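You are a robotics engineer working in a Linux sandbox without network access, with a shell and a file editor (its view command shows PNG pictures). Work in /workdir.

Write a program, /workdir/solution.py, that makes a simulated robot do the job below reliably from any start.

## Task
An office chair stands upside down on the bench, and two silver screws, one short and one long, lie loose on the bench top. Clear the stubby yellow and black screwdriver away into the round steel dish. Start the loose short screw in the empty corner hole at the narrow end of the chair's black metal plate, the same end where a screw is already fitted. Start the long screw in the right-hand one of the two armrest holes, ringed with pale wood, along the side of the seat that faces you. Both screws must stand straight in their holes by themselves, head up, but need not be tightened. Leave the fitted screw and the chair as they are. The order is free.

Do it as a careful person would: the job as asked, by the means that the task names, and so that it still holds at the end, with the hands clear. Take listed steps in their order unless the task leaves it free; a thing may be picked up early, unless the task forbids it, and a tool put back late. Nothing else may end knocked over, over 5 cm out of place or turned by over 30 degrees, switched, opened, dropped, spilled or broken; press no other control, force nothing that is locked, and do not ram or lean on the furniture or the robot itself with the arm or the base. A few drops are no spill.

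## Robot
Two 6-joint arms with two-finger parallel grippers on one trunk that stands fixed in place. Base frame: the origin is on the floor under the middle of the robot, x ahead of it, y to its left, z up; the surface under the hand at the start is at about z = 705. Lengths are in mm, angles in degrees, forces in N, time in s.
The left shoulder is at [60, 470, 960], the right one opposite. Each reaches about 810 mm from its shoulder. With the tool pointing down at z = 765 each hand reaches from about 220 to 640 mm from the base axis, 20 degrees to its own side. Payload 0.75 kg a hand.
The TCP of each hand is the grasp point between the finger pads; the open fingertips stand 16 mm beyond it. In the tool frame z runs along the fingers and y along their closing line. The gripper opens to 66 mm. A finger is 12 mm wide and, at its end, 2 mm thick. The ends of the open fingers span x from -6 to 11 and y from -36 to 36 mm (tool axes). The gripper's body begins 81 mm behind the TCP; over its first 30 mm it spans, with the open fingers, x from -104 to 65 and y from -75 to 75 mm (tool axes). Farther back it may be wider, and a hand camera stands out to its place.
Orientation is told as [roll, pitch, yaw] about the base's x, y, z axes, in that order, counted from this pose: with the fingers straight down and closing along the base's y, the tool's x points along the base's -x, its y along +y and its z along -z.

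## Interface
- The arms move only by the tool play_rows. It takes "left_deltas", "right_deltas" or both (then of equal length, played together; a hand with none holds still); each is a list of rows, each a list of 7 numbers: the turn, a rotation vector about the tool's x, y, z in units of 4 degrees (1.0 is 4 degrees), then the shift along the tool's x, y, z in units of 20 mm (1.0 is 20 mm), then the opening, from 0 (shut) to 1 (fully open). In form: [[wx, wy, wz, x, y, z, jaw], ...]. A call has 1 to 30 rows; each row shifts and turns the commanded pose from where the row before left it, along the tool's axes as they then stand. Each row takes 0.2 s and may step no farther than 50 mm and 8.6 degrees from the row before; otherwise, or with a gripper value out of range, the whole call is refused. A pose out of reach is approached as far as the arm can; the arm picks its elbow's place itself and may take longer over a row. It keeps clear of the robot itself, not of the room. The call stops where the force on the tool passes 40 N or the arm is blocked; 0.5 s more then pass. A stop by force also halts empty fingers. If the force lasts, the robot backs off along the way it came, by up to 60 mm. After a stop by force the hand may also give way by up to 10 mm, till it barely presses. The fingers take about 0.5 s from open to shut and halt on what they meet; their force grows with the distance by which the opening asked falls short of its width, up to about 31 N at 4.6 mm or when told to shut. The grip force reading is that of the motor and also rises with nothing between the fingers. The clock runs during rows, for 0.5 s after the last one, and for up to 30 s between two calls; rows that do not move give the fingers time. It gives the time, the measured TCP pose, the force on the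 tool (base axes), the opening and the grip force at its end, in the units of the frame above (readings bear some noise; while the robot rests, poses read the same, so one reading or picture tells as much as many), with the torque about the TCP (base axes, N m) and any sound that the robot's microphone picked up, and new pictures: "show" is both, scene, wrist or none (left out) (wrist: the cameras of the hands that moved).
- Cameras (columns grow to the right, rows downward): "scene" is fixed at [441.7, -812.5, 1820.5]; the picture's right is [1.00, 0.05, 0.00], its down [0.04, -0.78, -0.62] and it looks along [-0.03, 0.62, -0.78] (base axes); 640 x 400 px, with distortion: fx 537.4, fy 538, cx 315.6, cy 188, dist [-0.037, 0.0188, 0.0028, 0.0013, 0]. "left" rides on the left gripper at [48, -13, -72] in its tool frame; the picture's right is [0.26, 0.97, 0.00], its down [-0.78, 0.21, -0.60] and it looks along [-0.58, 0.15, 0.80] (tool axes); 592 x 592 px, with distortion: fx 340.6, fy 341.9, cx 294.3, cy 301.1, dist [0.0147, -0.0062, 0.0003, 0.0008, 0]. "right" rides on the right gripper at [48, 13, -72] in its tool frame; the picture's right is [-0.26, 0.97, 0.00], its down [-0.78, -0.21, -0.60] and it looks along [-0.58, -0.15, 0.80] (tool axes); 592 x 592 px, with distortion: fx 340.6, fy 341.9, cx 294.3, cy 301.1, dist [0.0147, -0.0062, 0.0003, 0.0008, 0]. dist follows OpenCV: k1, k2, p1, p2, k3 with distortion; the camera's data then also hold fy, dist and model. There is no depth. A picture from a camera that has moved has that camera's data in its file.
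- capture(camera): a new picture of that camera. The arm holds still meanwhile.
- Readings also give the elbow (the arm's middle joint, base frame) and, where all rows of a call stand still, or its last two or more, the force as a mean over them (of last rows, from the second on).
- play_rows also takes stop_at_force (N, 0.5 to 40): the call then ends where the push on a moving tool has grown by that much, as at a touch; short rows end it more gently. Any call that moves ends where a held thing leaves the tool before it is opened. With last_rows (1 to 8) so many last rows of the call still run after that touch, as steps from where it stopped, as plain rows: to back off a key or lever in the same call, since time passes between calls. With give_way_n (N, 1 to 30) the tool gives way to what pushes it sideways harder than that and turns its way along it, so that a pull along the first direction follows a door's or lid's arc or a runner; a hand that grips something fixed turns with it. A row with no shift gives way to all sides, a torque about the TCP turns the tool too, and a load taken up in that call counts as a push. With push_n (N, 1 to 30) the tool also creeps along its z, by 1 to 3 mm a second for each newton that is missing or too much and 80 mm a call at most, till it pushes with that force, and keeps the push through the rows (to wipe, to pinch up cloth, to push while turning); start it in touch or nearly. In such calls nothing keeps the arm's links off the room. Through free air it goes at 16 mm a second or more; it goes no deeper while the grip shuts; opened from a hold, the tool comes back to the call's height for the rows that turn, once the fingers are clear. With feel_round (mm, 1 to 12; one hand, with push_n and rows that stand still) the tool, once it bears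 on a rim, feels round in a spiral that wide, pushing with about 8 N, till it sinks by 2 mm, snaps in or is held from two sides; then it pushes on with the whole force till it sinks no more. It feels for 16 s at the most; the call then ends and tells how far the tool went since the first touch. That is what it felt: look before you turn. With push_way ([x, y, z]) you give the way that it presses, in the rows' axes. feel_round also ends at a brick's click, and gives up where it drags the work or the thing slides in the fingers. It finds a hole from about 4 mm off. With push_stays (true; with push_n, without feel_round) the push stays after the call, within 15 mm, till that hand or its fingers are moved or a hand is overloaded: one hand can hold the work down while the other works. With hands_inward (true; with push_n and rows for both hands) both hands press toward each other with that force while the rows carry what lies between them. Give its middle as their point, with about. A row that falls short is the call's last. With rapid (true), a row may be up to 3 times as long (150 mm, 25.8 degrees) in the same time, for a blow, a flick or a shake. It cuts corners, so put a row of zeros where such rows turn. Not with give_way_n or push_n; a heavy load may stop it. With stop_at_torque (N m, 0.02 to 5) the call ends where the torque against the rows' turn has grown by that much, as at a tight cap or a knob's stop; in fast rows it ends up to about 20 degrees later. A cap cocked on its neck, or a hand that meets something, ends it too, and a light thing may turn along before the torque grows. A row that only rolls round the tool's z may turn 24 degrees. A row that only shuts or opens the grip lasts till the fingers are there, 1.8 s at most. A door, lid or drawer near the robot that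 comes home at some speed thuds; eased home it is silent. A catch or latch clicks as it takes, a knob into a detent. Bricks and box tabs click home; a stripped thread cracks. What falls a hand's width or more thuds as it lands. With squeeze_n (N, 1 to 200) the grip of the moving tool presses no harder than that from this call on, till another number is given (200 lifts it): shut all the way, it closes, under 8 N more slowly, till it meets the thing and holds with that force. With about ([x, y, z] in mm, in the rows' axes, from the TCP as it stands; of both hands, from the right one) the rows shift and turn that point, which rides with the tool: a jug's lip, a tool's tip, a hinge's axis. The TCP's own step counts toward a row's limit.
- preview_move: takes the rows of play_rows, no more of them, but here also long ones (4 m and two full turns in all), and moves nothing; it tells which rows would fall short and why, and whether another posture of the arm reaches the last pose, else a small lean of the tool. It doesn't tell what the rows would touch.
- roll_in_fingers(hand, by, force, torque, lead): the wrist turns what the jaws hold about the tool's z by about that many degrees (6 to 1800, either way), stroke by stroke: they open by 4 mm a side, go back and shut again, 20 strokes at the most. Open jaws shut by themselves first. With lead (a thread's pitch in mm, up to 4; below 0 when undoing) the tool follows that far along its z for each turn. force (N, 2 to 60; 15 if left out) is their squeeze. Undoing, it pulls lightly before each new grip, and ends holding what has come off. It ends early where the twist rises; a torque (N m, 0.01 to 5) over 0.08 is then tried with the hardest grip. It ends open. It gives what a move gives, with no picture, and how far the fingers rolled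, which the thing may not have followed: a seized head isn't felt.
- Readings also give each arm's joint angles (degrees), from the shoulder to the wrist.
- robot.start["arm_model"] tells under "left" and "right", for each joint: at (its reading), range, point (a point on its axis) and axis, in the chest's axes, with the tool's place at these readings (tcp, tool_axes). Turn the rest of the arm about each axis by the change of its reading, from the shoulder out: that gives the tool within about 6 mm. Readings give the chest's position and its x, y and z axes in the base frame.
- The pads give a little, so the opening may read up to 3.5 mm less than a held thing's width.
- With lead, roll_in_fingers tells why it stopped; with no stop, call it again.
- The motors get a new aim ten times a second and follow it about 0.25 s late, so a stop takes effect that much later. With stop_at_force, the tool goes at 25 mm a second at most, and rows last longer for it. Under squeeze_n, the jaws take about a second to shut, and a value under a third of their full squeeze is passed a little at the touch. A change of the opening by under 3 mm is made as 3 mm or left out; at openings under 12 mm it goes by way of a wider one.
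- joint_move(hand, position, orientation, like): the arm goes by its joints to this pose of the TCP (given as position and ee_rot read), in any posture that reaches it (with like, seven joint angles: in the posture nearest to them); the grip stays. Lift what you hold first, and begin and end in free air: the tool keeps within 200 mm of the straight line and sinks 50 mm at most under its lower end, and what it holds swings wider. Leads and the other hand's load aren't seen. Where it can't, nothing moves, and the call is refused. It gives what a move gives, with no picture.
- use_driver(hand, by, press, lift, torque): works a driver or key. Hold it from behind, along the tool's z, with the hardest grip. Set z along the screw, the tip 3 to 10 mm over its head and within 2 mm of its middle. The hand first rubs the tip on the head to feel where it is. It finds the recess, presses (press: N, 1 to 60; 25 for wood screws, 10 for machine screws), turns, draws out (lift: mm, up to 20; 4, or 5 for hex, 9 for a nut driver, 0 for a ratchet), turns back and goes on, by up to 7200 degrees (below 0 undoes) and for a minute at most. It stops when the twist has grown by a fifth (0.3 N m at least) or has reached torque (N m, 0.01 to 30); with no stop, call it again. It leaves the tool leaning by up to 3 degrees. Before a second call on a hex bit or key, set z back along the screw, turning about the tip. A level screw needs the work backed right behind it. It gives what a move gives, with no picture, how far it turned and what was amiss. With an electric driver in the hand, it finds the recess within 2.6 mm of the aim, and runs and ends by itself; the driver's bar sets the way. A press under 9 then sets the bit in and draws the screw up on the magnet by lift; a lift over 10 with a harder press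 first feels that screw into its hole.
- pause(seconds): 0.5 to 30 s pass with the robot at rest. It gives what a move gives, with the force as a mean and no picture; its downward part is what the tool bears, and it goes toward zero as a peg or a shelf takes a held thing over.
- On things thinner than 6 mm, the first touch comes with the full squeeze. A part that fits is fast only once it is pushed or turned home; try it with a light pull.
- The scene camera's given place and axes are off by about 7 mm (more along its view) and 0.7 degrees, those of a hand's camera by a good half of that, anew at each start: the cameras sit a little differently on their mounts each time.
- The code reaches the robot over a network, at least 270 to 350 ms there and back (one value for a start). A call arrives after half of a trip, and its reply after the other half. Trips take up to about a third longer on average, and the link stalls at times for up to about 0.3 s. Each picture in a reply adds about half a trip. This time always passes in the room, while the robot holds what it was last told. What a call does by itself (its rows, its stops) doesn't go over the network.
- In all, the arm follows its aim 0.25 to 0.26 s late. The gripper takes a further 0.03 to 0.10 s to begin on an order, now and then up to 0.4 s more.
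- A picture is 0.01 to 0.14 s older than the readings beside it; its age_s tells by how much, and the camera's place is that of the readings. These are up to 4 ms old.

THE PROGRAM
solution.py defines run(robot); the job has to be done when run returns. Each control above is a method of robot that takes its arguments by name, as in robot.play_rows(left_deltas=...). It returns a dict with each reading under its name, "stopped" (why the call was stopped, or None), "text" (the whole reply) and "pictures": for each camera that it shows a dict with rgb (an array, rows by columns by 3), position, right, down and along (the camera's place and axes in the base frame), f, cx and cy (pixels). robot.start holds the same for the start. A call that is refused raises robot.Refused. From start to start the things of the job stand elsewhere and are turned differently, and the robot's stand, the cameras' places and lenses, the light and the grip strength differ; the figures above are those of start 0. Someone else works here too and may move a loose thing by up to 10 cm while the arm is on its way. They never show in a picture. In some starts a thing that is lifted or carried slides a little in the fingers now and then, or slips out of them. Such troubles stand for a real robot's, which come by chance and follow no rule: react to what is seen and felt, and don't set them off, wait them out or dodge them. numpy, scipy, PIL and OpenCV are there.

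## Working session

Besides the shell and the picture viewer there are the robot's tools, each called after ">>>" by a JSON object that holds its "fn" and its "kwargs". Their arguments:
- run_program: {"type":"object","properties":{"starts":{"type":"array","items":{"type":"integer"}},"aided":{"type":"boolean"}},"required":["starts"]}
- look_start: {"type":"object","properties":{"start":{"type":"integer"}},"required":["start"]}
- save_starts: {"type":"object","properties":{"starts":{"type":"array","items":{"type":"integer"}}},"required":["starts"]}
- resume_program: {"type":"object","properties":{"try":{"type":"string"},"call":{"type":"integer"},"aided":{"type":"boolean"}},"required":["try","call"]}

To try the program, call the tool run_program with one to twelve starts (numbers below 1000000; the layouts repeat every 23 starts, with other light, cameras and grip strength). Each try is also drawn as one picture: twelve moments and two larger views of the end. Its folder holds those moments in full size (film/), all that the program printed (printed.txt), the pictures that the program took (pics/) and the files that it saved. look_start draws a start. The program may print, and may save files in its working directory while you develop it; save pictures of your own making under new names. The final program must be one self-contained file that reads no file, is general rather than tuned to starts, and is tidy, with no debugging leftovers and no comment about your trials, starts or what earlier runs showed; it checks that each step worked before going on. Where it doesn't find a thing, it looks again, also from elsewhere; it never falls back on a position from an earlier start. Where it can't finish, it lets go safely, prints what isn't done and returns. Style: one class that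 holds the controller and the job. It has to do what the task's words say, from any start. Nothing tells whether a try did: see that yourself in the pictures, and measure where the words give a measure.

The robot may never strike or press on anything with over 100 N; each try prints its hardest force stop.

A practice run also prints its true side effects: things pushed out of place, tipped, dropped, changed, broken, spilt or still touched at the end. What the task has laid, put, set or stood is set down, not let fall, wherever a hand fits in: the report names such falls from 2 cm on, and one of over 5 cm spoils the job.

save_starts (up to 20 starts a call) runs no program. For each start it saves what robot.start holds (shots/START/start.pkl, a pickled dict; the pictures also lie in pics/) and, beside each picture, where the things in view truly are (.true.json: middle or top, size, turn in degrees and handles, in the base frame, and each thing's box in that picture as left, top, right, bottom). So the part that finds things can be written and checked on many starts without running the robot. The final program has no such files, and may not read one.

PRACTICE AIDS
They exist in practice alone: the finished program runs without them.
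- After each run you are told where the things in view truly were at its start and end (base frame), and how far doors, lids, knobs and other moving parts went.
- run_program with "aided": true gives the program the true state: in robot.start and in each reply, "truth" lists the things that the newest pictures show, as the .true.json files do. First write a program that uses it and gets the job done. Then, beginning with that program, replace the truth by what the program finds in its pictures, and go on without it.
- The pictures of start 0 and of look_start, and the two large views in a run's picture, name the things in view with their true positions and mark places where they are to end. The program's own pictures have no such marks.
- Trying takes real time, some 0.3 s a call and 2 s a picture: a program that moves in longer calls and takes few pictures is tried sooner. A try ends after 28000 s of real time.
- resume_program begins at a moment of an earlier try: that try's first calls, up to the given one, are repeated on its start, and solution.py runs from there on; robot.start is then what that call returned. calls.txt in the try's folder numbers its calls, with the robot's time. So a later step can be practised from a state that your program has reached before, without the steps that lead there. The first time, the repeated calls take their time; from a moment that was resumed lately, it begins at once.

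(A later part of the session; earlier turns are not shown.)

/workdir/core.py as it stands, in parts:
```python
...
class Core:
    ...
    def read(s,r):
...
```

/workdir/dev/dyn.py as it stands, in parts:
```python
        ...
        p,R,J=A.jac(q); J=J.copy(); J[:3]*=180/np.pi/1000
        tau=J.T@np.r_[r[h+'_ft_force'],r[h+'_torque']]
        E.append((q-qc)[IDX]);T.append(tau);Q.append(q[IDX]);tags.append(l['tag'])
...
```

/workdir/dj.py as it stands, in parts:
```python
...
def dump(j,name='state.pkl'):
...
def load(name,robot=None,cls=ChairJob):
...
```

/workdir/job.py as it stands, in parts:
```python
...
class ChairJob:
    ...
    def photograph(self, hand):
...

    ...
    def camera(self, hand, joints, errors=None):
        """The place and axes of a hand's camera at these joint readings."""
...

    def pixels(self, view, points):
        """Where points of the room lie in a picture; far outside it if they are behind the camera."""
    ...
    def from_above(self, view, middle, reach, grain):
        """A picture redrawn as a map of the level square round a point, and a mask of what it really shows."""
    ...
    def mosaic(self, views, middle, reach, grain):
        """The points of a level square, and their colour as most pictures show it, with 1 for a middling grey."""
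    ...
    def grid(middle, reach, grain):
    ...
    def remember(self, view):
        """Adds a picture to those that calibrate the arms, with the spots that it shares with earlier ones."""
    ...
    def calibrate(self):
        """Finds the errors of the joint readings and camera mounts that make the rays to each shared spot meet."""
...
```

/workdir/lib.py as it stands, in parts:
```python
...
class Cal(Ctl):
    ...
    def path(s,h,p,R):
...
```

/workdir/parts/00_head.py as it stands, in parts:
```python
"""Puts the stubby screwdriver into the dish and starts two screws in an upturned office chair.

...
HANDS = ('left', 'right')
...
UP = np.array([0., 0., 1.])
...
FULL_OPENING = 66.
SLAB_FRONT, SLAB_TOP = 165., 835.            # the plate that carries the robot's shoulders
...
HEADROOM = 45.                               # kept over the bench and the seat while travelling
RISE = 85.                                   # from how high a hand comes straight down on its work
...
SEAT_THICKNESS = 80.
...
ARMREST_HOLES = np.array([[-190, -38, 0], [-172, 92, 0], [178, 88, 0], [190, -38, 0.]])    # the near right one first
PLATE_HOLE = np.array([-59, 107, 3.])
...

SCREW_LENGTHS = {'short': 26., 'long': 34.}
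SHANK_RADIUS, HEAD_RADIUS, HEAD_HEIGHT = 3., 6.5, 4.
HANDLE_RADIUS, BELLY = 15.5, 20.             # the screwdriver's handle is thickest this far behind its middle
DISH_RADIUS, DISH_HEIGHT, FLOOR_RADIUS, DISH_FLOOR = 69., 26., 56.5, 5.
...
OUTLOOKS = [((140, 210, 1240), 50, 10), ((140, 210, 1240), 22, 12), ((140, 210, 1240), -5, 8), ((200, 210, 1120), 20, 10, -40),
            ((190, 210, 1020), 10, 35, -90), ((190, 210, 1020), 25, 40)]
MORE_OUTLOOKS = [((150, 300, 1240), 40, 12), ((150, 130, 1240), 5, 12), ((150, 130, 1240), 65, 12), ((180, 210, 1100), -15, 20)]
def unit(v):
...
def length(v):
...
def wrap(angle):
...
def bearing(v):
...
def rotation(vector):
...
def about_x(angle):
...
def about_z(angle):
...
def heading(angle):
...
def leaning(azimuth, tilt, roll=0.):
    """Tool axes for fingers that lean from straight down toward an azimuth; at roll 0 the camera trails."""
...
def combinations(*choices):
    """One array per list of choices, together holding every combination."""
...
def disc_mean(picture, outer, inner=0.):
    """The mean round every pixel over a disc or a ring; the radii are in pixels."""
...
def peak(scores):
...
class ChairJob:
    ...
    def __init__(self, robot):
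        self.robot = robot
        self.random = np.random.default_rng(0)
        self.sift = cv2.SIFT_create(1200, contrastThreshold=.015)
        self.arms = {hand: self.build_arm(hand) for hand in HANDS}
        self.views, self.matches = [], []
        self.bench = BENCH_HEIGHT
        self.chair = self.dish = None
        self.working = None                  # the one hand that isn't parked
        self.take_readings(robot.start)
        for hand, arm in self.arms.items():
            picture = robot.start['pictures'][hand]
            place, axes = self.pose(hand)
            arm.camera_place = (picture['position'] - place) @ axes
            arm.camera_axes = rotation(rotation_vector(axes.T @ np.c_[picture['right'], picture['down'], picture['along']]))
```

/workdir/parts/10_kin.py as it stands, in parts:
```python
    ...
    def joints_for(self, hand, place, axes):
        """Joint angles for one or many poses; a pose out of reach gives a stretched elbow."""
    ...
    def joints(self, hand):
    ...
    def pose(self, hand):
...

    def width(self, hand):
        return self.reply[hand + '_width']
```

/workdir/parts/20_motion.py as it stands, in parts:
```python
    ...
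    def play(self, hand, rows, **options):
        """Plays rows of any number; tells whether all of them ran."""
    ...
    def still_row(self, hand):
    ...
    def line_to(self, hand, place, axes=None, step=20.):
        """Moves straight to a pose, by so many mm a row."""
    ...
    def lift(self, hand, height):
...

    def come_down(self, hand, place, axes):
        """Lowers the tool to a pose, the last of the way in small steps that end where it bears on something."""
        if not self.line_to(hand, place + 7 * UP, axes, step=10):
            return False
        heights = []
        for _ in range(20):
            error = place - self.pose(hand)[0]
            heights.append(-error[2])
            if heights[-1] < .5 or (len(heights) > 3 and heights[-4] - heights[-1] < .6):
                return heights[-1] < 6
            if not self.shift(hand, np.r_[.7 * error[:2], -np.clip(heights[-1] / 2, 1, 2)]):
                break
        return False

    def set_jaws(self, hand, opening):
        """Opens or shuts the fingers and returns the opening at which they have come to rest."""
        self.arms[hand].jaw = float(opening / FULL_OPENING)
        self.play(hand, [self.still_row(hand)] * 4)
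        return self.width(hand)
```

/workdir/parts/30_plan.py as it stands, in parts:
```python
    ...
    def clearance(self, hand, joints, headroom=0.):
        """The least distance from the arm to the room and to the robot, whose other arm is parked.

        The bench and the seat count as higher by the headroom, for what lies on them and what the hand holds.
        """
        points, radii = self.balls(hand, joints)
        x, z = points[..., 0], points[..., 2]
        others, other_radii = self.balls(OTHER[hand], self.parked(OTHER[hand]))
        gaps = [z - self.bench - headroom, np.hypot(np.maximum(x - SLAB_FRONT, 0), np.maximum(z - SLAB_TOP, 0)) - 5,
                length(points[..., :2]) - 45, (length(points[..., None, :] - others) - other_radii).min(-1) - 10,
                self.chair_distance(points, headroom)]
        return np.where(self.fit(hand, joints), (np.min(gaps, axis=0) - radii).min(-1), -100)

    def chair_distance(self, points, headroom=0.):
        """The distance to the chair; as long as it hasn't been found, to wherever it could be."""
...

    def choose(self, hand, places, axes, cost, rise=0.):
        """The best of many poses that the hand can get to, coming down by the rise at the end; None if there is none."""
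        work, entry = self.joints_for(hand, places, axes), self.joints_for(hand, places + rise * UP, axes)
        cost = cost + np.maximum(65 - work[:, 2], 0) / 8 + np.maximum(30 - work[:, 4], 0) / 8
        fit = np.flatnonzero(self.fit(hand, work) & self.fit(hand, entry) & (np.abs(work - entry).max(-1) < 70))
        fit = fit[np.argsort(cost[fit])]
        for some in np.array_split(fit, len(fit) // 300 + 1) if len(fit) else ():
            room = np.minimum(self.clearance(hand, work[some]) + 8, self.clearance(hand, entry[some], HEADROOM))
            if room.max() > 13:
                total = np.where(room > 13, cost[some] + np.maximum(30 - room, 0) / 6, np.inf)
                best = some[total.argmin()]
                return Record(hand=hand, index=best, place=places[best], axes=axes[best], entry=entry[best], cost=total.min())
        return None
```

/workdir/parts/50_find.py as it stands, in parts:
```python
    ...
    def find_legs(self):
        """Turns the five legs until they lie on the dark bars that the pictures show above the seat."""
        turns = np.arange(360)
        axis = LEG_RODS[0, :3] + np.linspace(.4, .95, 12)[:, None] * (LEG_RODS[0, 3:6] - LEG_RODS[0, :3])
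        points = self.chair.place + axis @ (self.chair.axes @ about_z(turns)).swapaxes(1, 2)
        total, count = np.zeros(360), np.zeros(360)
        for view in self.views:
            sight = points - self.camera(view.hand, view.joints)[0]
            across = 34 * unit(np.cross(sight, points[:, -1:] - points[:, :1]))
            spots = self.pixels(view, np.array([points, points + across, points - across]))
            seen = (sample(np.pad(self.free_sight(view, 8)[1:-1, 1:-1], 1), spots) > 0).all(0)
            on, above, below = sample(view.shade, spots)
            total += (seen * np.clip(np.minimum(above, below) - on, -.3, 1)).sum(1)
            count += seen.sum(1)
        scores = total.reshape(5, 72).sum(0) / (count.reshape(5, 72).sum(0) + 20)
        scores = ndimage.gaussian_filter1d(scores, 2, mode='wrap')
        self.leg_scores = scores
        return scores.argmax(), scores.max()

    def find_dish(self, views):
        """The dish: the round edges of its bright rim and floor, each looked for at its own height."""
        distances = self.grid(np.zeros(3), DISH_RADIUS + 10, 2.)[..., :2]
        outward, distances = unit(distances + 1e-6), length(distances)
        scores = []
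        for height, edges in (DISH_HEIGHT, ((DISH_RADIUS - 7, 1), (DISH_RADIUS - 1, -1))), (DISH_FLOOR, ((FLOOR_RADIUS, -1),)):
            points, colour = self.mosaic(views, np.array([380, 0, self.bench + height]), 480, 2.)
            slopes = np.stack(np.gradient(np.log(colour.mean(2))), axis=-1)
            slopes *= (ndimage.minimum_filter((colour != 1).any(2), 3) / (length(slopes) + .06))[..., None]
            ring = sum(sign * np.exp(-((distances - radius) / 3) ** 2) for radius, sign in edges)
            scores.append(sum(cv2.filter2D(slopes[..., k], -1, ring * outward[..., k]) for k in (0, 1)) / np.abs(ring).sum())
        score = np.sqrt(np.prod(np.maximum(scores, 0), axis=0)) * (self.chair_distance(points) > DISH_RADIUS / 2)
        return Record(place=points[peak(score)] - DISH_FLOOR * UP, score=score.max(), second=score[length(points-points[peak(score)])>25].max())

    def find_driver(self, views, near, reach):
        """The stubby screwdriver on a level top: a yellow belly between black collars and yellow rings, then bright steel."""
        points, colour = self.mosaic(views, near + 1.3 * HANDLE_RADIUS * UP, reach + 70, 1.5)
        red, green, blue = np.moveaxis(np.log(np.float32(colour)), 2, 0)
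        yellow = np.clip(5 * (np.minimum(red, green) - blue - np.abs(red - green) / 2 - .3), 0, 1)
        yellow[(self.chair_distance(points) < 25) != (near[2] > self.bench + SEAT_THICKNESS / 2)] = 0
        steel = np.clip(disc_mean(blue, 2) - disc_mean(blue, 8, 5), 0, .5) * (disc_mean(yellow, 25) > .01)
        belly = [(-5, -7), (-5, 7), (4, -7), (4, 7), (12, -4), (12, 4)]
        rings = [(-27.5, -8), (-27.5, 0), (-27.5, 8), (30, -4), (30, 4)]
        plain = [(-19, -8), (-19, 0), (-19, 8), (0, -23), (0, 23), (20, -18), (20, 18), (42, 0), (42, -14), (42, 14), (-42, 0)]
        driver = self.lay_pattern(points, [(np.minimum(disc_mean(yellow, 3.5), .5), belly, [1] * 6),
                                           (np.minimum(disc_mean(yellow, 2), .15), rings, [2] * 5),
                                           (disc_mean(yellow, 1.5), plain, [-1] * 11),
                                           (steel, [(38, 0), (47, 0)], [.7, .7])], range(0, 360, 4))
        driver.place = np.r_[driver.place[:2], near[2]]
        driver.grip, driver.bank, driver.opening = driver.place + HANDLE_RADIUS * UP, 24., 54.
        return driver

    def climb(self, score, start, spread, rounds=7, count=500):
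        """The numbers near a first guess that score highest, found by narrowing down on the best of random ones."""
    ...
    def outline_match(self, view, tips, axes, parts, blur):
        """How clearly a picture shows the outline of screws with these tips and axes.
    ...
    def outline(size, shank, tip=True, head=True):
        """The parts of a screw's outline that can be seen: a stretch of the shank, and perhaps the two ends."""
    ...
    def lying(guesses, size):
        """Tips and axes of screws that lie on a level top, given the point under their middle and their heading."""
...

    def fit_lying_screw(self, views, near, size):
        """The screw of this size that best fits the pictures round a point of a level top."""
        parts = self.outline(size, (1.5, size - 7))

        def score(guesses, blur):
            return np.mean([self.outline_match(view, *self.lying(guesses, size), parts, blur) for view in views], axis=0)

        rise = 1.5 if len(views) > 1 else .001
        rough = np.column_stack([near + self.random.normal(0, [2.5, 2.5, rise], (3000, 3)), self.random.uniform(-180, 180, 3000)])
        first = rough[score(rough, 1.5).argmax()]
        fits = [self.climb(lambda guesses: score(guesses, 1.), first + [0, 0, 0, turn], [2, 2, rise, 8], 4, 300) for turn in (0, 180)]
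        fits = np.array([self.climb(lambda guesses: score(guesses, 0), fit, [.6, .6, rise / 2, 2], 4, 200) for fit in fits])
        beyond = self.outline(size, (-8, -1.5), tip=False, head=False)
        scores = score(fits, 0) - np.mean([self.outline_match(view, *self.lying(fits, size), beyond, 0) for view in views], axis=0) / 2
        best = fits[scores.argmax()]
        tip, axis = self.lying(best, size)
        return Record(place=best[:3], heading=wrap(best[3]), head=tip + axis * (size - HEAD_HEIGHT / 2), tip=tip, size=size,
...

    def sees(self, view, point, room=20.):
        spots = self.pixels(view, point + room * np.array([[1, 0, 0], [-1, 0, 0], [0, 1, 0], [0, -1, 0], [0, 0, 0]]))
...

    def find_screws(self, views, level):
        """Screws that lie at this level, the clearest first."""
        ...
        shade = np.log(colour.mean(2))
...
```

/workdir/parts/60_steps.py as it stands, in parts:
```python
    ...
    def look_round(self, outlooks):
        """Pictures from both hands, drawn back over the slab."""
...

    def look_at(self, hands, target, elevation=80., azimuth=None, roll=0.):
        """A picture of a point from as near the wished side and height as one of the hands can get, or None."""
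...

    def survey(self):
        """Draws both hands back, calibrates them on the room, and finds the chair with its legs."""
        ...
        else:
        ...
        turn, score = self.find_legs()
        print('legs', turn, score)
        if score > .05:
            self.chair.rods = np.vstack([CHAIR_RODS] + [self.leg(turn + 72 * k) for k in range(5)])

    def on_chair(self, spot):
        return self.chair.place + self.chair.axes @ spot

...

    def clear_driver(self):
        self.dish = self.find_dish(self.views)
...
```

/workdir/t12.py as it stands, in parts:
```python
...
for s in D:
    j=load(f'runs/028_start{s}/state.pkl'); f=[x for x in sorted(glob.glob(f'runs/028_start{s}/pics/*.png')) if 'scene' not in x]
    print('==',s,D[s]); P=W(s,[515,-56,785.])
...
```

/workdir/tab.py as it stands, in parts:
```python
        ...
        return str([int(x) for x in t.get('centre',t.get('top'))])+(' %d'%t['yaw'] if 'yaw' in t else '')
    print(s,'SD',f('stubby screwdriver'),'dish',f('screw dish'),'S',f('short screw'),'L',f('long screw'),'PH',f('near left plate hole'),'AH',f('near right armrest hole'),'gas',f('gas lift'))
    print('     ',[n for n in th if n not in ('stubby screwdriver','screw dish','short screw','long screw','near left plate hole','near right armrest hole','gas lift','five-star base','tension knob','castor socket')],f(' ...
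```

```bash
cd /workdir && cp -r parts parts_v1 && python - <<'E'
def sub(p,old,new,n=1):
    s=open(p).read(); assert old in s,(p,old); open(p,'w').write(s.replace(old,new,n))
def cut(p,first,last,new):
    s=open(p).read(); a=s.index(first); b=s.index(last,a) if last else len(s); open(p,'w').write(s[:a]+new+s[b:])

H='parts/00_head.py'
sub(H,"""SCREW_LENGTHS = {'short': 26., 'long': 34.}
""","""SCREW_LENGTHS = {'short screw': 26., 'long screw': 34.}
HOLES = {'short screw': PLATE_HOLE, 'long screw': ARMREST_HOLES[0]}
PLATE_THICKNESS, SLOT_RADIUS, SLOT_STRETCH = 3., 4., 3.
BORE_RADIUS, NUT_RADIUS, BORE_DEPTH = 3.5, 5.3, 5.
SLANT = 34.                                  # a screw is taken with the fingers leaning this far toward its tip
""")
sub(H,"""        self.chair = self.dish = None
""","""        self.chair = None
        self.last_seen = {}                  # where the loose things were, by name
        self.holes = {}
        self.obstacles = []                  # upright cylinders to keep clear of: the middle of the top and a radius
        self.taken_from = None               # the pose in which the thing in the hand was picked up
""")

M='parts/20_motion.py'
cut(M,'    def come_down(','    def set_jaws(','''    def come_down(self, hand, place, axes, doubt, point=np.zeros(3)):
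        """Lowers a point of the tool till the tool bears on something, which it should within the doubt of the place.

        Returns how far above the place the point has come to rest, or None if the arm was stopped.
        """
        if not self.line_to(hand, place + (doubt + 6) * UP - axes @ point, axes, step=10):
            return None
        heights = []
        for _ in range(40):
            error = place - self.where(hand, point)
            heights.append(-error[2])
            if len(heights) > 4 and heights[-5] - heights[-1] < .6:
                self.shift(hand, 2.5 * UP)
                break
            if heights[-1] < -doubt:
                break
            if not self.shift(hand, np.r_[.7 * error[:2], -1]):
                return None
        return heights[-1]

''')
K='parts/10_kin.py'
sub(K,"""    def width(self, hand):""","""    def where(self, hand, point):
        place, axes = self.pose(hand)
        return place + axes @ point

    def width(self, hand):""")

P='parts/30_plan.py'
sub(P,"""                self.chair_distance(points, headroom)]
""","""                self.chair_distance(points, headroom)]
        gaps += [np.hypot(np.maximum(length(points[..., :2] - top[:2]) - radius, 0), np.maximum(z - top[2], 0))
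                 for top, radius in self.obstacles]
""")
cut(P,'    def choose(',None,'''    def rate(self, hand, places, axes, rise):
        """How awkward poses are to which the hand comes down by the rise: infinitely, if out of reach or too near something."""
        work, entry = self.joints_for(hand, places, axes), self.joints_for(hand, places + rise * UP, axes)
        fit = self.fit(hand, work) & self.fit(hand, entry) & (np.abs(work - entry).max(-1) < 70)
        room = np.zeros(len(work))
        if fit.any():
            room[fit] = np.minimum(self.clearance(hand, work[fit]) + 8, self.clearance(hand, entry[fit], HEADROOM))
        cost = np.maximum(65 - work[:, 2], 0) / 8 + np.maximum(30 - work[:, 4], 0) / 8 + np.maximum(30 - room, 0) / 6
        return np.where(room > 13, cost, np.inf)

    def choose(self, hand, places, axes, cost, rise=RISE):
        """The best of many poses that the hand can get to, with the posture from which it comes down; None if there is none."""
        best = Record(cost=np.inf)
        for some in np.array_split(np.argsort(cost), len(cost) // 600 + 1):
            if cost[some[0]] >= best.cost:
                break
            total = cost[some] + self.rate(hand, places[some], axes[some], rise)
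            if total.min() < best.cost:
                index = some[total.argmin()]
                best = Record(hand=hand, place=places[index], axes=axes[index], cost=total.min(),
                              entry=self.joints_for(hand, places[index] + rise * UP, axes[index]))
        return best if np.isfinite(best.cost) else None

''')

F='parts/50_find.py'
sub(F,"        self.leg_scores = scores\n","")
sub(F,"""        return Record(place=points[peak(score)] - DISH_FLOOR * UP, score=score.max(), second=score[length(points-points[peak(score)])>25].max())""",
"""        return [Record(name='dish', place=points[peak(score)] - DISH_FLOOR * UP, score=score.max())] * int(score.max() > .15)""")
sub(F,"""        driver.grip, driver.bank, driver.opening = driver.place + HANDLE_RADIUS * UP, 24., 54.
        return driver
""","""        return [Record(name='screwdriver', place=driver.place, heading=driver.heading, score=driver.score,
                       grip=driver.place + HANDLE_RADIUS * UP, bank=24., opening=54., width=31.)] * int(driver.score > 3)
""")
cut(F,'    def fit_lying_screw(','    def sees(','''    def lying_screw(self, name, place, direction, score=0.):
        size = SCREW_LENGTHS[name]
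        tip, axis = self.lying(np.r_[place, direction], size)
        return Record(name=name, place=place, heading=direction, score=score, tip=tip, axis=axis,
                      grip=tip + axis * (size - HEAD_HEIGHT / 2), bank=12., opening=30., width=11.3)

    def fit_lying_screw(self, name, views, near):
        """How a screw best fits the pictures round a point of a level top."""
        size = SCREW_LENGTHS[name]
        parts, beyond = self.outline(size, (1.5, size - 7)), self.outline(size, (-8, -1.5), tip=False, head=False)

        def score(guesses, blur, parts=parts):
            return np.mean([self.outline_match(view, *self.lying(guesses, size), parts, blur) for view in views], axis=0)

        rise = 1.5 if len(views) > 1 else .001
        rough = np.column_stack([near + self.random.normal(0, [2.5, 2.5, rise], (3000, 3)), self.random.uniform(-180, 180, 3000)])
        first = rough[score(rough, 1.5).argmax()]
        fits = [self.climb(lambda guesses: score(guesses, 1.), first + [0, 0, 0, turn], [2, 2, rise, 8], 4, 300) for turn in (0, 180)]
        fits = np.array([self.climb(lambda guesses: score(guesses, 0), fit, [.6, .6, rise / 2, 2], 4, 200) for fit in fits])
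        scores = score(fits, 0) - score(fits, 0, beyond) / 2
        return self.lying_screw(name, fits[scores.argmax(), :3], fits[scores.argmax(), 3], scores.max())

    def fit_upright_screw(self, name, view, tip, axis, sunk=0.):
        """A screw that is held or stands in a hole, shifted and tilted across the line of sight till it fits a picture."""
        size = SCREW_LENGTHS[name]
        parts = self.outline(size, (sunk + 1.5, size - 7), tip=not sunk)
        middle = tip + axis * size / 2
        across = unit(np.cross(axis, middle - self.camera(view.hand, view.joints)[0]))

        def moved(guesses):
            axes = unit(axis + np.tan(np.radians(guesses[..., 2:])) * across)
            return middle + guesses[..., :2] @ [across, axis] - axes * size / 2, axes

        rough = self.climb(lambda guesses: self.outline_match(view, *moved(guesses), parts, .8), np.zeros(3), [2, 2.5, 8], 4, 1000)
        fit = self.climb(lambda guesses: self.outline_match(view, *moved(guesses), parts, 0), rough, [.5, .7, 2], 5, 300)
        return Record(tip=moved(fit)[0], axis=moved(fit)[1], across=across, aside=fit[0], raised=fit[1], lean=fit[2],
                      score=self.outline_match(view, *moved(fit[None]), parts, 0)[0])

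''')
cut(F,'    def find_screws(',None,'''    def find_screws(self, views, near, reach):
        """The screws that lie on a level top."""
        points, colour = self.mosaic(views, near + 4 * UP, reach + 35, 1.5)
        shade = np.log(colour.mean(2))
        detail = np.abs(cv2.GaussianBlur(shade, (0, 0), .7) - cv2.GaussianBlur(shade, (0, 0), 3))
        glint = disc_mean(detail, 9) / (disc_mean(detail, 22, 14) + .015)
        glint[~self.lies_at(points, near[2], 8) | (points[..., 0] < SLAB_FRONT + 10) | (length(points - near) > 1.4 * reach)] = 0
        if 'dish' in self.last_seen:
            glint[length(points - self.last_seen['dish']) < DISH_RADIUS] = 0
        screws = []
        for _ in range(2 + int(reach // 80)):
            if glint.max() <= 0:
                break
            spot = points[peak(glint)]
            glint[length(points - spot) < 25] = 0
            close = sorted((view for view in views if self.sees(view, spot)),
                           key=lambda view: length(self.camera(view.hand, view.joints)[0] - spot))[:4]
            if close:
                fits = [self.fit_lying_screw(name, close, spot - 4 * UP) for name in SCREW_LENGTHS]
                screws.append(max(fits, key=lambda fit: fit.score))
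        return [screw for screw in screws if screw.score > .12]

    def lies_at(self, points, level, margin):
        """Whether the top under these points is the one at this level: the seat, or else the bench."""
        return (self.chair_distance(points * [1, 1, 0] + (self.bench + 10) * UP) < margin) == (level > self.bench + SEAT_THICKNESS / 2)

    def find(self, name, views, near, reach):
        """What looks like the named thing in these pictures, on the bench or the seat round a point, the clearest first."""
        if name == 'dish':
            return self.find_dish(views)
        finder = self.find_driver if name == 'screwdriver' else self.find_screws
        for level in sorted((self.bench, self.bench + SEAT_THICKNESS), key=lambda level: abs(level - near[2])):
            found = [thing for thing in finder(views, np.r_[near[:2], level], reach) if thing.name == name]
            if found:
                return sorted(found, key=lambda thing: -thing.score)
        return []

    def hole_regions(self, name, spots, drift):
        """What is seen round a hole's mouth, as masks: first all that is looked at, then the dark wall, then the rest.

        The drift is how far the line of sight moves along the level for every mm that it sinks.
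        """
        if name == 'long screw':
            bore = length(spots) < BORE_RADIUS
            floor = bore & (length(spots + BORE_DEPTH * drift) < BORE_RADIUS)
            return length(spots) < NUT_RADIUS + 2.5, bore & ~floor, floor, length(spots) < NUT_RADIUS
        under = spots + PLATE_THICKNESS * drift
        top, bottom = (length(np.maximum(np.abs(u @ self.chair.axes[:2, :2]) - [0, SLOT_STRETCH], 0)) - SLOT_RADIUS for u in (spots, under))
        inside = (top < 0) & (bottom < 0)
        return (top < 3, (top < -.4) & ~inside, np.abs(top) < .4, inside, inside & (length(under) < NUT_RADIUS),
                inside & (length(under) < BORE_RADIUS))

    def find_hole(self, name, view, near, reach, grain=.2):
        """The line of sight to a screw's hole, or None: where the hole's regions best account for the picture's shades."""
        eye = self.camera(view.hand, view.joints)[0]
        spots = self.grid(np.zeros(3), 11, grain)[..., :2]
        window, *regions = self.hole_regions(name, spots, (near - eye)[:2] / (eye - near)[2])
        blur = np.exp(-.8 * length(spots @ (self.pixels(view, near + np.eye(3)[:2]) - self.pixels(view, near))) ** 2)
        layers = [np.ones(window.shape), spots[..., 0], spots[..., 1]]
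        layers += [cv2.filter2D(np.float64(region), -1, blur / blur.sum()) for region in regions if region.sum() > 20]
        basis, mixing = np.linalg.qr(np.array(layers)[:, window].T)
        kernels = np.zeros((len(layers), *window.shape))
        kernels[:, window] = basis.T
        picture, seen = self.from_above(view, near, reach + 11, grain)
        picture = np.log(np.float64(picture) + 25)
        shares = np.array([cv2.filter2D(picture, -1, kernel) for kernel in kernels])
        total = cv2.filter2D((picture ** 2).sum(-1), -1, np.float64(window)) - (shares[:3] ** 2).sum((0, -1))
        score = (shares[3:] ** 2).sum((0, -1)) / (total + .005 * window.sum())
        wall = np.tensordot(np.linalg.pinv(mixing)[3], shares.sum(-1), 1)
        points = self.grid(near, reach + 11, grain)
        score *= (wall < 0) & (length(points - near) < reach) & ndimage.minimum_filter(seen, int(14 / grain))
        return Record(eye=eye, way=unit(points[peak(score)] - eye), place=points[peak(score)], score=score.max()) if score.max() > .5 else None

    @staticmethod
    def crossing(sights):
        """The point nearest to some lines of sight, and by how much the worst of them misses it."""
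        across = np.array([np.eye(3) - np.outer(sight.way, sight.way) for sight in sights])
        eyes = np.array([sight.eye for sight in sights])
        point = np.linalg.lstsq(across.sum(0), np.einsum('nij,nj->i', across, eyes))[0]
        return point, length(np.einsum('nij,nj->ni', across, point - eyes)).max()

''')
sub(F,"        yellow[(self.chair_distance(points) < 25) != (near[2] > self.bench + SEAT_THICKNESS / 2)] = 0","        yellow[~self.lies_at(points, near[2], 20)] = 0")

S='parts/60_steps.py'
cut(S,'    def look_at(','    def survey(','''    def look_at(self, hands, target, elevation=80., azimuth=None, distance=85.):
        """A picture of a point from as near the wished side, height and distance as one of the hands can get, or None."""
        azimuths, tilts, rolls, distances = combinations(range(0, 360, 12), range(0, 90, 10), (0, 45, 90, 180, -90, -45),
                                                         (85, 120, 170, 230))
        axes = leaning(azimuths, tilts, rolls)
        places = target - axes[..., 2] * distances[:, None]
        options = []
        for hand in hands:
            sight = target - places - axes @ self.arms[hand].camera_place
            wish = leaning(bearing(sight) if azimuth is None else azimuth, 90 - elevation)[..., 2]
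            hidden = np.min([self.chair_distance(target - unit(sight) * back) for back in (30, 60, 100, 150)], axis=0) < 3
            cost = 5 * length(unit(sight) - wish) + np.abs(distances - distance) / 60 + np.abs(rolls) / 360 + 10 * hidden
            options.append(self.choose(hand, places, axes, cost + (hand != self.working) / 2, 0))
        for option in sorted(filter(None, options), key=lambda option: option.cost):
            if self.travel(option.hand, option.entry):
                return self.remember(self.photograph(option.hand))
        return None

''')
sub(S,"        print('legs', turn, score)\n","")
cut(S,"""
    def on_chair(""",None,'''        for name, near, reach in [('dish', None, None), ('screwdriver', self.on_chair(np.array([-100, 0, 0])), 250),
                                  *((name, np.array([420, 0, self.bench]), 450) for name in SCREW_LENGTHS)]:
            found = self.find(name, self.views, near, reach)
            self.last_seen[name] = found[0].place if found else np.array([320, 0, self.bench])

    def on_chair(self, spot):
        return self.chair.place + self.chair.axes @ spot

    def locate(self, name):
        """Finds a loose thing by a close look: where it was last seen, or else where a new look round suggests."""
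        near = self.last_seen[name]
        for outlooks in None, OUTLOOKS, MORE_OUTLOOKS:
            guesses = [thing.place for thing in self.find(name, self.look_round(outlooks), near, 320)] if outlooks else [near]
            for guess, elevation in product(guesses[:3], (80, 55)):
                view = self.look_at(HANDS, guess, elevation, distance=200 if name == 'dish' else 85)
                found = self.find(name, [view], guess, 130) if view else []
                if found:
                    self.last_seen[name] = found[0].place
                    return found[0]
        raise RuntimeError(f'the {name} was not found')

    def locate_hole(self, name):
        """Finds a screw's hole where the lines of sight from several close looks cross."""
        near = self.on_chair(HOLES[name])
        sights = []
        for elevation, azimuth in (60, None), (40, -35), (40, 35), (55, -60), (55, 60), (45, 0):
            view = self.look_at(HANDS, near, elevation, azimuth and self.chair.heading + azimuth)
            sight = view and self.find_hole(name, view, near, 35)
            for earlier in sights if sight else ():
                place, miss = self.crossing([earlier, sight])
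                if miss < 1.5 and length(earlier.way - sight.way) > .3 and abs(place[2] - near[2]) < 10:
                    return Record(place=place, depth=BORE_DEPTH + HOLES[name][2])
            sights += [sight] if sight else []
        raise RuntimeError(f'the hole for the {name} was not found')

    # ------------------------------------------------------------------ moving what lies on a top

    @staticmethod
    def grasp_axes(direction, pitch, bank, roll):
        """Tool axes that close across a lying thing, leaning along it by the pitch and sideways by the bank."""
        return about_z(direction) @ about_x(bank) @ leaning(0., pitch, roll)

    @staticmethod
    def grasp_places(middle, axes, level, opening):
        """Where the TCP has to be for the pads to take a thing round this middle, with the fingertips just on the top."""
        places = middle - 4 * axes[..., 2] + 3.5 * axes[..., 2:, 0] * axes[..., 0]
        lowest = places[..., 2] + 16 * axes[..., 2, 2] - np.abs(axes[..., 2, :2]) @ [6, opening / 2 + 2]
        return places + axes[..., 2] * (np.maximum(level - lowest, 0) / axes[..., 2, 2])[..., None]

    def plan_transfer(self, thing, spots, directions, cost):
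        """The hand and poses that best take a lying thing and lay it down with its grip at one of the spots."""
        banks = np.linspace(-thing.bank, thing.bank, 7)
        index, end_banks = combinations(range(len(spots)), banks)
        index = index.astype(int)
        plans = []
        for hand, pitch, roll in product(HANDS, (0, -12, 12, -24, 24, -36, 36), (0, 180)):
            axes = self.grasp_axes(thing.heading, pitch, banks, roll)
            places = self.grasp_places(thing.grip, axes, thing.place[2], thing.opening)
            take = self.choose(hand, places, axes, np.abs(banks) / 6 + abs(pitch) / 15)
            if take:
                axes = self.grasp_axes(directions[index], pitch, end_banks, roll)
                places = spots[index] - axes @ ((thing.grip - take.place) @ take.axes)
                leave = self.choose(hand, places, axes, cost[index] + np.abs(end_banks) / 6)
                plans += [(take, leave)] if leave else []
        if not plans:
            raise RuntimeError(f'no hand can move the {thing.name}')
        return min(plans, key=lambda plan: plan[0].cost + plan[1].cost)

    def pick_up(self, thing, take):
        """Grips and lifts a lying thing, after a last look from just above it; returns how it is held, or None."""
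        hand = take.hand
        if not self.travel(hand, take.entry):
            return None
        self.set_jaws(hand, thing.opening)
        self.line_to(hand, take.place + 40 * UP, take.axes)
        found = self.find(thing.name, [self.photograph(hand)], thing.place, 20)
        turn = wrap(found[0].heading - thing.heading) if found else 180
        height = None
        if abs(turn) < 20 and length(found[0].grip - thing.grip) < 25:
            thing, axes = found[0], about_z(turn) @ take.axes
            place = self.grasp_places(thing.grip, axes, thing.place[2], thing.opening)
            height = self.come_down(hand, place, axes, 7 if thing.name in SCREW_LENGTHS else 1)
        if height is not None and height < 9:
            place, axes = self.pose(hand)
            if abs(self.set_jaws(hand, 0) / thing.width - 1) < .2:
                self.taken_from = Record(hand=hand, place=place, axes=axes, thing=thing,
                                         entry=self.joints_for(hand, place + RISE * UP, axes))
                self.lift(hand, RISE)
                return self.hold_of(thing, place - height * UP, axes) if self.still_held() else None
            self.set_jaws(hand, thing.opening)
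        self.withdraw(hand)
        return None

    @staticmethod
    def hold_of(thing, place, axes):
        """A thing's grip in the tool's axes, and a screw's tip and axis, once the pads have centred it."""
        hold = Record(name=thing.name, grip=(thing.grip - place) @ axes * [1, 0, 1])
        if thing.name in SCREW_LENGTHS:
            hold.axis = unit(thing.axis @ axes * [1, 0, 1])
            hold.tip = hold.grip - hold.axis * (SCREW_LENGTHS[thing.name] - HEAD_HEIGHT / 2)
        return hold

    def still_held(self):
        """Whether the fingers still have what they took; if not, it is to be looked for under the hand."""
        hand, thing = self.taken_from.hand, self.taken_from.thing
        self.play(hand, [self.still_row(hand)] * 2)
        if self.width(hand) > .25 * thing.width:
            return True
        self.last_seen[thing.name] = np.r_[self.pose(hand)[0][:2], thing.place[2]]
        self.withdraw(hand)
        return False

    def carry(self, goal):
        """Takes the held thing to the posture above a pose; tells whether it got there, and lays it back if it can't."""
        for _ in range(3):
            arrived = self.travel(goal.hand, goal.entry)
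            if not self.still_held():
                return False
            if arrived:
                return True
        self.put_back()
        return False

    def lay_down(self, leave, thing):
        """Lowers the held thing till it lies, and lets go of it."""
        self.come_down(leave.hand, leave.place, leave.axes, 8)
        self.last_seen[thing.name] = np.r_[self.pose(leave.hand)[0][:2], leave.place[2] - 15]
        self.set_jaws(leave.hand, thing.width + 14)
        self.withdraw(leave.hand)

    def put_back(self):
        """Lays what is held where it was taken from or, if the way there is barred, on what is under the hand."""
        leave = self.taken_from
        if not self.travel(leave.hand, leave.entry):
            place, axes = self.pose(leave.hand)
            level = self.bench + SEAT_THICKNESS * self.lies_at(place, np.inf, 0)
            leave = Record(hand=leave.hand, place=np.r_[place[:2], level + 25], axes=axes, thing=leave.thing)
        self.lay_down(leave, leave.thing)

    def withdraw(self, hand):
        """Lifts the empty hand clear and opens it."""
        self.taken_from = None
        place = self.pose(hand)[0]
        level = self.bench + SEAT_THICKNESS * self.lies_at(place, np.inf, 20)
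        self.lift(hand, max(level + RISE + 20 - place[2], 0))
        self.set_jaws(hand, FULL_OPENING)

    def clear_driver(self):
        """Lays the stubby screwdriver in the middle of the dish, and sees that it lies there."""
        for _ in range(8):
            dish, driver = self.locate('dish'), self.locate('screwdriver')
            if length((driver.place + BELLY * heading(driver.heading) - dish.place)[:2]) < DISH_RADIUS / 2:
                return
            directions = np.arange(0., 360, 15)
            spots = dish.place + (DISH_FLOOR + HANDLE_RADIUS) * UP - .8 * BELLY * heading(directions)
            take, leave = self.plan_transfer(driver, spots, directions, np.zeros(len(spots)))
            if self.pick_up(driver, take) and self.carry(leave):
                found = self.find_dish([self.photograph(leave.hand)])
                if found and length(found[0].place - dish.place) < 15:
                    leave.place = leave.place + found[0].place - dish.place
                    self.lay_down(leave, driver)
                else:
                    self.put_back()
        raise RuntimeError('it would not stay in the dish')

''')
open('parts/70_screws.py','w').write('''    # ------------------------------------------------------------------ starting the screws

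    @staticmethod
    def upright(axes, hold):
        """The nearest tool axes with which the held screw stands head up."""
        return rotation(np.degrees(np.cross(axes @ hold.axis, UP))) @ axes

    def slanted_grasps(self, screw, grips, directions):
        """The poses that take a screw by its head with the shank standing out ahead of the fingers, in the camera's sight."""
        axes = self.grasp_axes(directions, SLANT, 0., 180.)
        return self.grasp_places(grips, axes, grips[..., 2] - (screw.grip - screw.place)[2], screw.opening), axes

    def plan_insertion(self, name):
        """The hand and pose that best set a screw in its hole, with the hold that a slanted grasp gives."""
        hole, screw = self.holes[name], self.lying_screw(name, np.zeros(3), 0.)
        hold = self.hold_of(screw, *self.slanted_grasps(screw, screw.grip, 0.))
        azimuths = np.arange(-120., 121, 4)
        axes = self.upright(leaning(azimuths, 85 - SLANT), hold)
        places = hole.place - hole.depth * UP - axes @ hold.tip
        plans = [self.choose(hand, places, axes, np.abs(azimuths - bearing(hole.place - arm.shoulder)) / 15)
                 for hand, arm in self.arms.items()]
        if not any(plans):
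            raise RuntimeError('no hand reaches its hole')
        plan = min(filter(None, plans), key=lambda plan: plan.cost)
        plan.hold = hold
        return plan

    def lay_handy(self, screw, hand):
        """Lays a screw where and how this hand can take it at a slant, between things that are on the bench too."""
        other = next(self.last_seen[name] for name in SCREW_LENGTHS if name != screw.name)
        corners = np.array([screw.place if screw.place[2] < self.bench + 20 else other, self.chair.place, self.last_seen['dish']])
        spots = self.random.dirichlet([2, .7, .7], 200) @ (corners * [1, 1, 0]) + (self.bench + (screw.grip - screw.place)[2]) * UP
        spots = spots[(self.chair_distance(spots) > 60) & (length(spots - other) > 70) & (length(spots - corners[2]) > DISH_RADIUS + 50)]
        index, directions = combinations(range(min(len(spots), 60)), range(-120, 121, 15))
        spots = spots[index.astype(int)]
        cost = np.max([self.rate(hand, *self.slanted_grasps(screw, spots, directions + turn), RISE) for turn in (-12, 12)], axis=0)
        cost += length(spots - screw.grip) / 100
        best = np.argsort(cost)[:60]
        take, leave = self.plan_transfer(screw, spots[best], directions[best], cost[best])
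        if self.pick_up(screw, take) and self.carry(leave):
            self.lay_down(leave, screw)

    def take_screw(self, name, hand):
        """Takes a lying screw at a slant, if need be after laying it handier; returns how it is held, or None."""
        for _ in range(3):
            screw = self.locate(name)
            take = self.choose(hand, *self.slanted_grasps(screw, screw.grip[None], np.array([screw.heading])), np.zeros(1))
            if take and take.cost < 4:
                return self.pick_up(screw, take)
            self.lay_handy(screw, hand)
        return None

    def hover(self, plan, hold, spot):
        """Holds the screw upright with its tip at a spot, and takes from a picture how it now sits in the fingers."""
        hand = plan.hand
        axes = self.upright(plan.axes, hold)
        self.line_to(hand, spot - axes @ hold.tip, axes, step=10)
        view = self.photograph(hand)
        place, axes = self.pose(hand)
        fit = self.fit_upright_screw(hold.name, view, place + axes @ hold.tip, axes @ hold.axis)
        hold.tip, hold.axis = (fit.tip - place) @ axes, fit.axis @ axes
        return view if fit.score > .08 else None

    def slide_in(self, hand, hold, target, forward):
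        """Slides the tip, lightly pressed, to a target and a little beyond, and follows it down where it drops."""
        hole = self.holes[hold.name]
        ahead = (self.where(hand, hold.tip) - target) @ forward
        heights = []
        for _ in range(45):
            tip = self.where(hand, hold.tip)
            heights.append(tip[2])
            if len(heights) > 3 and max(heights[-4:]) - tip[2] > .7:
                step = -UP
            elif target[2] - tip[2] > hole.depth - 1.5:
                return self.shift(hand, 2.5 * UP)
            elif ahead < 2:
                ahead += .3
                step = np.r_[.7 * (target + ahead * forward - tip)[:2], -.2]
            else:
                break
            if not self.shift(hand, step):
                break
        return False

    def set_in(self, plan, hold):
        """Brings the held screw's tip into its hole and down to the bottom; tells whether it is there."""
        hand, hole = plan.hand, self.holes[hold.name]
        outward = heading(bearing(hole.place - self.arms[hand].shoulder))
        top = None
        self.hover(plan, hold, hole.place + 30 * UP - 6 * outward)
        for aside in 0, 0, .7, -.7, 0, 1.4, -1.4, 0:
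            view = self.hover(plan, hold, hole.place + 13 * UP - (7 if top is None else 4) * outward)
            if not self.still_held():
                return False
            sight = view and self.find_hole(hold.name, view, hole.place, 10)
            if not sight:
                continue
            forward = heading(bearing(sight.way))
            target = sight.eye + sight.way * ((top or hole.place[2]) - sight.eye[2]) / sight.way[2] + aside * np.cross(UP, forward)
            start = target - (1.5 * forward if top else 6.5 * forward)
            height = self.come_down(hand, start, self.upright(plan.axes, hold), 4 if top else 6, hold.tip)
            if top is None and height is not None and abs(height) < 6:
                top = start[2] + height
                hole.place = sight.eye + sight.way * (top - sight.eye[2]) / sight.way[2]
            elif top and height is not None and self.slide_in(hand, hold, target, forward):
                return True
            self.lift(hand, 15)
        return False

    def release(self, hand):
        """Lets go of a standing screw and draws the fingers back from it."""
        self.set_jaws(hand, 20)
        self.set_jaws(hand, 36)
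        place, axes = self.pose(hand)
        self.line_to(hand, place - 20 * axes[:, 2] + 20 * UP, step=8)
        self.withdraw(hand)

    def inspect(self, name):
        """The axis of the screw that stands in this hole, from looks from several sides; None if none stands there."""
        hole = self.holes[name]
        fits, misses = [], 0
        for azimuth in -40, 40, -70, 70, 0:
            view = self.look_at(HANDS, hole.place + 10 * UP, 30, self.chair.heading + azimuth)
            fit = view and self.fit_upright_screw(name, view, hole.place - hole.depth * UP, UP, hole.depth)
            if fit and fit.score > .08 and abs(fit.raised) < 3.5:
                fits.append(fit)
            else:
                misses += 1
            sides = np.array([fit.across for fit in fits])
            if misses > 2 or (len(fits) > 1 and np.linalg.svd(sides)[1][1] > .45):
                break
        if len(fits) < 2:
            return None
        return unit(UP + np.linalg.lstsq(sides, np.tan(np.radians([fit.lean for fit in fits])), rcond=.1)[0])

    def start_screw(self, name):
        """Stands a screw in its hole, and sees that it stands straight there by itself."""
        hole = self.holes[name] = self.locate_hole(name)
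        plan = self.plan_insertion(name)
        for _ in range(6):
            hold = self.take_screw(name, plan.hand)
            if not hold or not self.carry(plan):
                continue
            if not self.set_in(plan, hold):
                if self.taken_from:
                    self.put_back()
                continue
            self.release(plan.hand)
            axis = self.inspect(name)
            if axis is not None:
                return
            self.last_seen[name] = hole.place
        raise RuntimeError('it would not stand in its hole')
''')
E
sh mk.sh; python -c "import job"
cat >> dj.py <<'E'
import contextlib,traceback,functools
def short(x):
    if isinstance(x,Record):
        if hasattr(x,'rgb'): return '<view %s %s>'%(x.hand,getattr(x,'n',''))
        return '{'+' '.join('%s=%s'%(k,short(v)) for k,v in x.__dict__.items() if k not in ('axes','thing','hold','bank','opening','width','eye','across','rods'))+'}'
    if isinstance(x,(list,tuple)): return '['+', '.join(short(v) for v in x[:4])+(',..' if len(x)>4 else '')+']'
    if isinstance(x,np.ndarray): return np.array2string(x,precision=2 if np.abs(x).max(initial=0)<2 else 1,separator=',').replace(' ','') if x.ndim==1 and x.size<8 else '<arr>'
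    if isinstance(x,(float,np.floating)): return '%.2f'%x
    return str(x)
TRACE='survey find locate locate_hole plan_transfer pick_up carry lay_down put_back clear_driver plan_insertion lay_handy take_screw hover slide_in set_in release inspect start_screw come_down find_hole fit_upright_screw set_jaws calibrate find_dish regrip'.split()
class Dev(ChairJob):
    depth=0
    def __init__(s,robot):
        s.all=[]; s.calls=0; s.steps=[]; super().__init__(robot)
    def take_readings(s,reply):
        super().take_readings(reply); s.calls+=1
        if reply.get('stopped'): print('  '*s.depth+'!!STOP',reply['stopped'],flush=True)
    def view_from(s,hand,picture):
        v=super().view_from(hand,picture); v.n=len(s.all); v.errors=s.arms[hand].errors; v.truth=s.reply.get('truth'); s.all.append(v); return v
    def travel(s,hand,goal):
        r=super().travel(hand,goal)
        if not r: print('  '*s.depth+'!!travel failed',hand,short(goal),short(s.joints(hand)),flush=True)
        return r
    def shift(s,hand,offset):
        r=super().shift(hand,offset); s.steps.append((s.calls-1,hand,offset,s.pose(hand),s.arms[hand].lead,s.reply[hand+'_ft_force'])); return r
    def mark(s,name):
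        dump(s,'at_%s.pkl'%name); print('MARK',name,'call',s.calls-1,flush=True)
def traced(name):
    f=getattr(ChairJob,name)
    def g(s,*a,**k):
        d=s.depth; s.depth+=1; t=time.time(); big=name in('locate','locate_hole','pick_up','set_in','inspect','lay_handy','clear_driver','start_screw','release')
        if big: print('  '*d+'>%s %s @%d'%(name,short(a[0]) if a and isinstance(a[0],str) else '',s.calls-1),flush=True)
        try: r=f(s,*a,**k)
        finally: s.depth=d
        args={'find':a[:2],'find_hole':a[1:2],'fit_upright_screw':a[1:2],'come_down':a[1:2],'set_jaws':a[1:2]}.get(name,())
        print('  '*d+'%s%s = %s @%d %.0fs'%(name,short(args) if args else '',short(r),s.calls-1,time.time()-t),flush=True); return r
    return g
for n in TRACE:
    if hasattr(ChairJob,n): setattr(Dev,n,traced(n))
def dev_run(robot,body,state=None):
    t=time.time()
    with contextlib.redirect_stdout(open('log.txt','w')):
        j=load(state,robot,Dev) if state else Dev(robot)
        if state: j.calls-=1; j.depth=0
        try: body(j)
        except Exception: traceback.print_exc(file=sys.stdout)
        sys.stdout.flush()
    print('%.0f s'%(time.time()-t)); dump(j)
E
cat > solution.py <<'E'
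import sys; sys.path.insert(0,'/workdir')
from dj import *
def body(j):
    j.survey(); j.mark('survey'); j.clear_driver(); j.calibrate(); j.mark('driver')
    j.obstacles=[(j.last_seen['dish']+38*UP,DISH_RADIUS)]
    for name in SCREW_LENGTHS:
        try: j.start_screw(name)
        except RuntimeError as e: print('FAILED',e)
        j.mark(name[:-6])
def run(robot): dev_run(robot,body)
E
cat > t14.py <<'E'
from dj import *
for s in (0,4,5,9):
    j=load(f'runs/028_start{s}/state.pkl'); j.last_seen={}; j.obstacles=[]; j.holes={}
    from tr import W,lay
    t=time.time(); j.last_seen['dish']=j.find('dish',j.views[:16],None,None)[0].place
    for name in SCREW_LENGTHS:
        f=j.find(name,j.views[:16],np.array([420,0,705.]),450); print(name,short(f),time.time()-t)
        j.last_seen[name]=f[0].place
        j.holes[name]=Record(place=j.on_chair(HOLES[name]),depth=5+HOLES[name][2]); p=j.plan_insertion(name); print(short(p),bearing(p.axes[:,2]),short(p.hold))
        sc=f[0]; print('  direct',short(j.choose(p.hand, *j.slanted_grasps(sc, sc.grip[None], np.array([sc.heading])), np.zeros(1))))
    d=j.find('screwdriver',[j.views[17]],W(s,[500,-50,785.]),130)[0]; directions = np.arange(0., 360, 15)
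    spots = j.last_seen['dish'] + (DISH_FLOOR + HANDLE_RADIUS) * UP - .8 * BELLY * heading(directions)
    print(short(j.plan_transfer(d,spots,directions,np.zeros(24))))
    for v in j.views:
        if hasattr(v,'tag'): n='short screw' if v.tag else 'long screw'; print(short(j.find_hole(n,v,j.on_chair(HOLES[n]),35)))
E
time python t14.py
```

```text
short screw [{name=short screw place=[369.6,165.9,705.8] heading=58.14 score=0.33 tip=[376.4,176.9,708.8] axis=[-0.52,-0.84,0.15] grip=[363.9,156.7,712.4]}] 9.039058446884155
{hand=left place=[639.4,74.4,809.8] cost=3.46 entry=[33.9,49.2,56.5,3.4,27.,-4.5]} -36.0 {name=short screw grip=[-2.,-0.,10.7] axis=[-0.74,-0.,-0.68] tip=[15.7,0.,27.]}
  direct {hand=left place=[361.6,153.,722.4] cost=1.69 entry=[59.5,39.8,87.,-31.2,73.2,-47.8]}
long screw [{name=long screw place=[338.8,84.6,708.1] heading=-24.16 score=0.30 tip=[354.2,77.7,711.1] axis=[-0.91,0.41,0.11] grip=[325.2,90.7,714.7]}] 16.400635957717896
{hand=right place=[504.1,-75.6,817.5] cost=2.06 entry=[50.8,31.8,88.5,-61.4,32.9,84.5]} 12.0 {name=long screw grip=[-2.,-0.,10.8] axis=[-0.76,-0.,-0.65] tip=[22.4,0.,31.5]}
  direct None
[{hand=right place=[498.9,-55.,808.4] cost=3.76 entry=[41.6,45.3,52.9,6.,66.8,67.9]}, {hand=right place=[304.1,-212.5,733.7] cost=0.00 entry=[46.5,16.6,118.4,-0.,45.,151.5]}]
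{way=[0.25,0.19,-0.95] place=[514.4,-68.1,785.] score=0.83}
{way=[0.69,0.12,-0.71] place=[515.,-68.9,785.] score=0.91}
{way=[0.15,0.81,-0.56] place=[513.6,-66.9,785.] score=0.91}
{way=[0.55,0.3,-0.77] place=[647.3,75.8,788.] score=0.86}
{way=[0.8,0.07,-0.59] place=[680.9,63.2,788.] score=0.84}
{way=[0.22,0.81,-0.54] place=[646.7,77.8,788.] score=0.84}
{way=[0.4,-0.34,-0.85] place=[514.,-69.5,785.] score=0.91}
{way=[0.15,-0.78,-0.61] place=[513.2,-71.1,785.] score=0.82}
{way=[0.74,-0.24,-0.63] place=[515.,-69.7,785.] score=0.88}
{way=[0.46,-0.11,-0.88] place=[646.5,74.6,788.] score=0.83}
{way=[0.43,-0.62,-0.66] place=[679.1,61.2,788.] score=0.74}
{way=[0.79,-0.08,-0.61] place=[648.9,74.4,788.] score=0.79}
short screw [{name=short screw place=[359.4,273.8,699.5] heading=60.99 score=0.33 tip=[365.6,285.1,702.6] axis=[-0.48,-0.86,0.15] grip=[354.1,264.3,706.2]}] 8.90934157371521
{hand=left place=[624.8,186.6,809.8] cost=2.88 entry=[18.5,39.2,75.3,50.1,35.7,-71.6]} -56.0 {name=short screw grip=[-2.,-0.,10.7] axis=[-0.74,-0.,-0.68] tip=[15.7,0.,27.]}
  direct {hand=left place=[352.,260.5,716.2] cost=2.73 entry=[52.3,28.3,111.5,-36.1,60.6,-42.9]}
long screw [{name=long screw place=[332.1,190.2,699.1] heading=-21.05 score=0.28 tip=[347.9,184.1,702.1] axis=[-0.93,0.36,0.11] grip=[318.2,195.5,705.7]}] 16.409285068511963
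{hand=right place=[490.1,30.8,817.5] cost=1.93 entry=[57.4,43.9,66.1,-48.9,37.8,68.6]} 20.0 {name=long screw grip=[-2.,-0.,10.8] axis=[-0.76,-0.,-0.65] tip=[22.4,0.,31.5]}
  direct None
[{hand=left place=[492.2,62.6,812.4] cost=6.42 entry=[38.3,33.7,78.2,23.7,40.3,5.1]}, {hand=left place=[307.3,-28.3,738.5] cost=0.00 entry=[57.4,39.5,79.9,24.4,46.5,-62.3]}]
short screw [{name=short screw place=[225.5,12.4,709.9] heading=184.18 score=0.18 tip=[212.7,11.5,712.9] axis=[0.99,0.07,0.15] grip=[236.3,13.2,716.5]}, {name=short screw place=[220.5,-107.,706.3] heading=162.58 score=0.18 tip=[208.3,-103.1,709.3] axis=[0.94,-0.3,0.15] grip=[230.9,-110.2,712.9]}] 9.333062410354614Traceback (most recent call last):
  File "/workdir/t14.py", line 9, in <module>
    j.holes[name]=Record(place=j.on_chair(HOLES[name]),depth=5+HOLES[name][2]); p=j.plan_insertion(name); print(short(p),bearing(p.axes[:,2]),short(p.hold))
                                                                                  ~~~~~~~~~~~~~~~~^^^^^^
  File "/workdir/job.py", line 1028, in plan_insertion
    raise RuntimeError('no hand reaches its hole')
RuntimeError: no hand reaches its hole

real	0m45.745s
user	0m43.775s
sys	0m3.870s
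```

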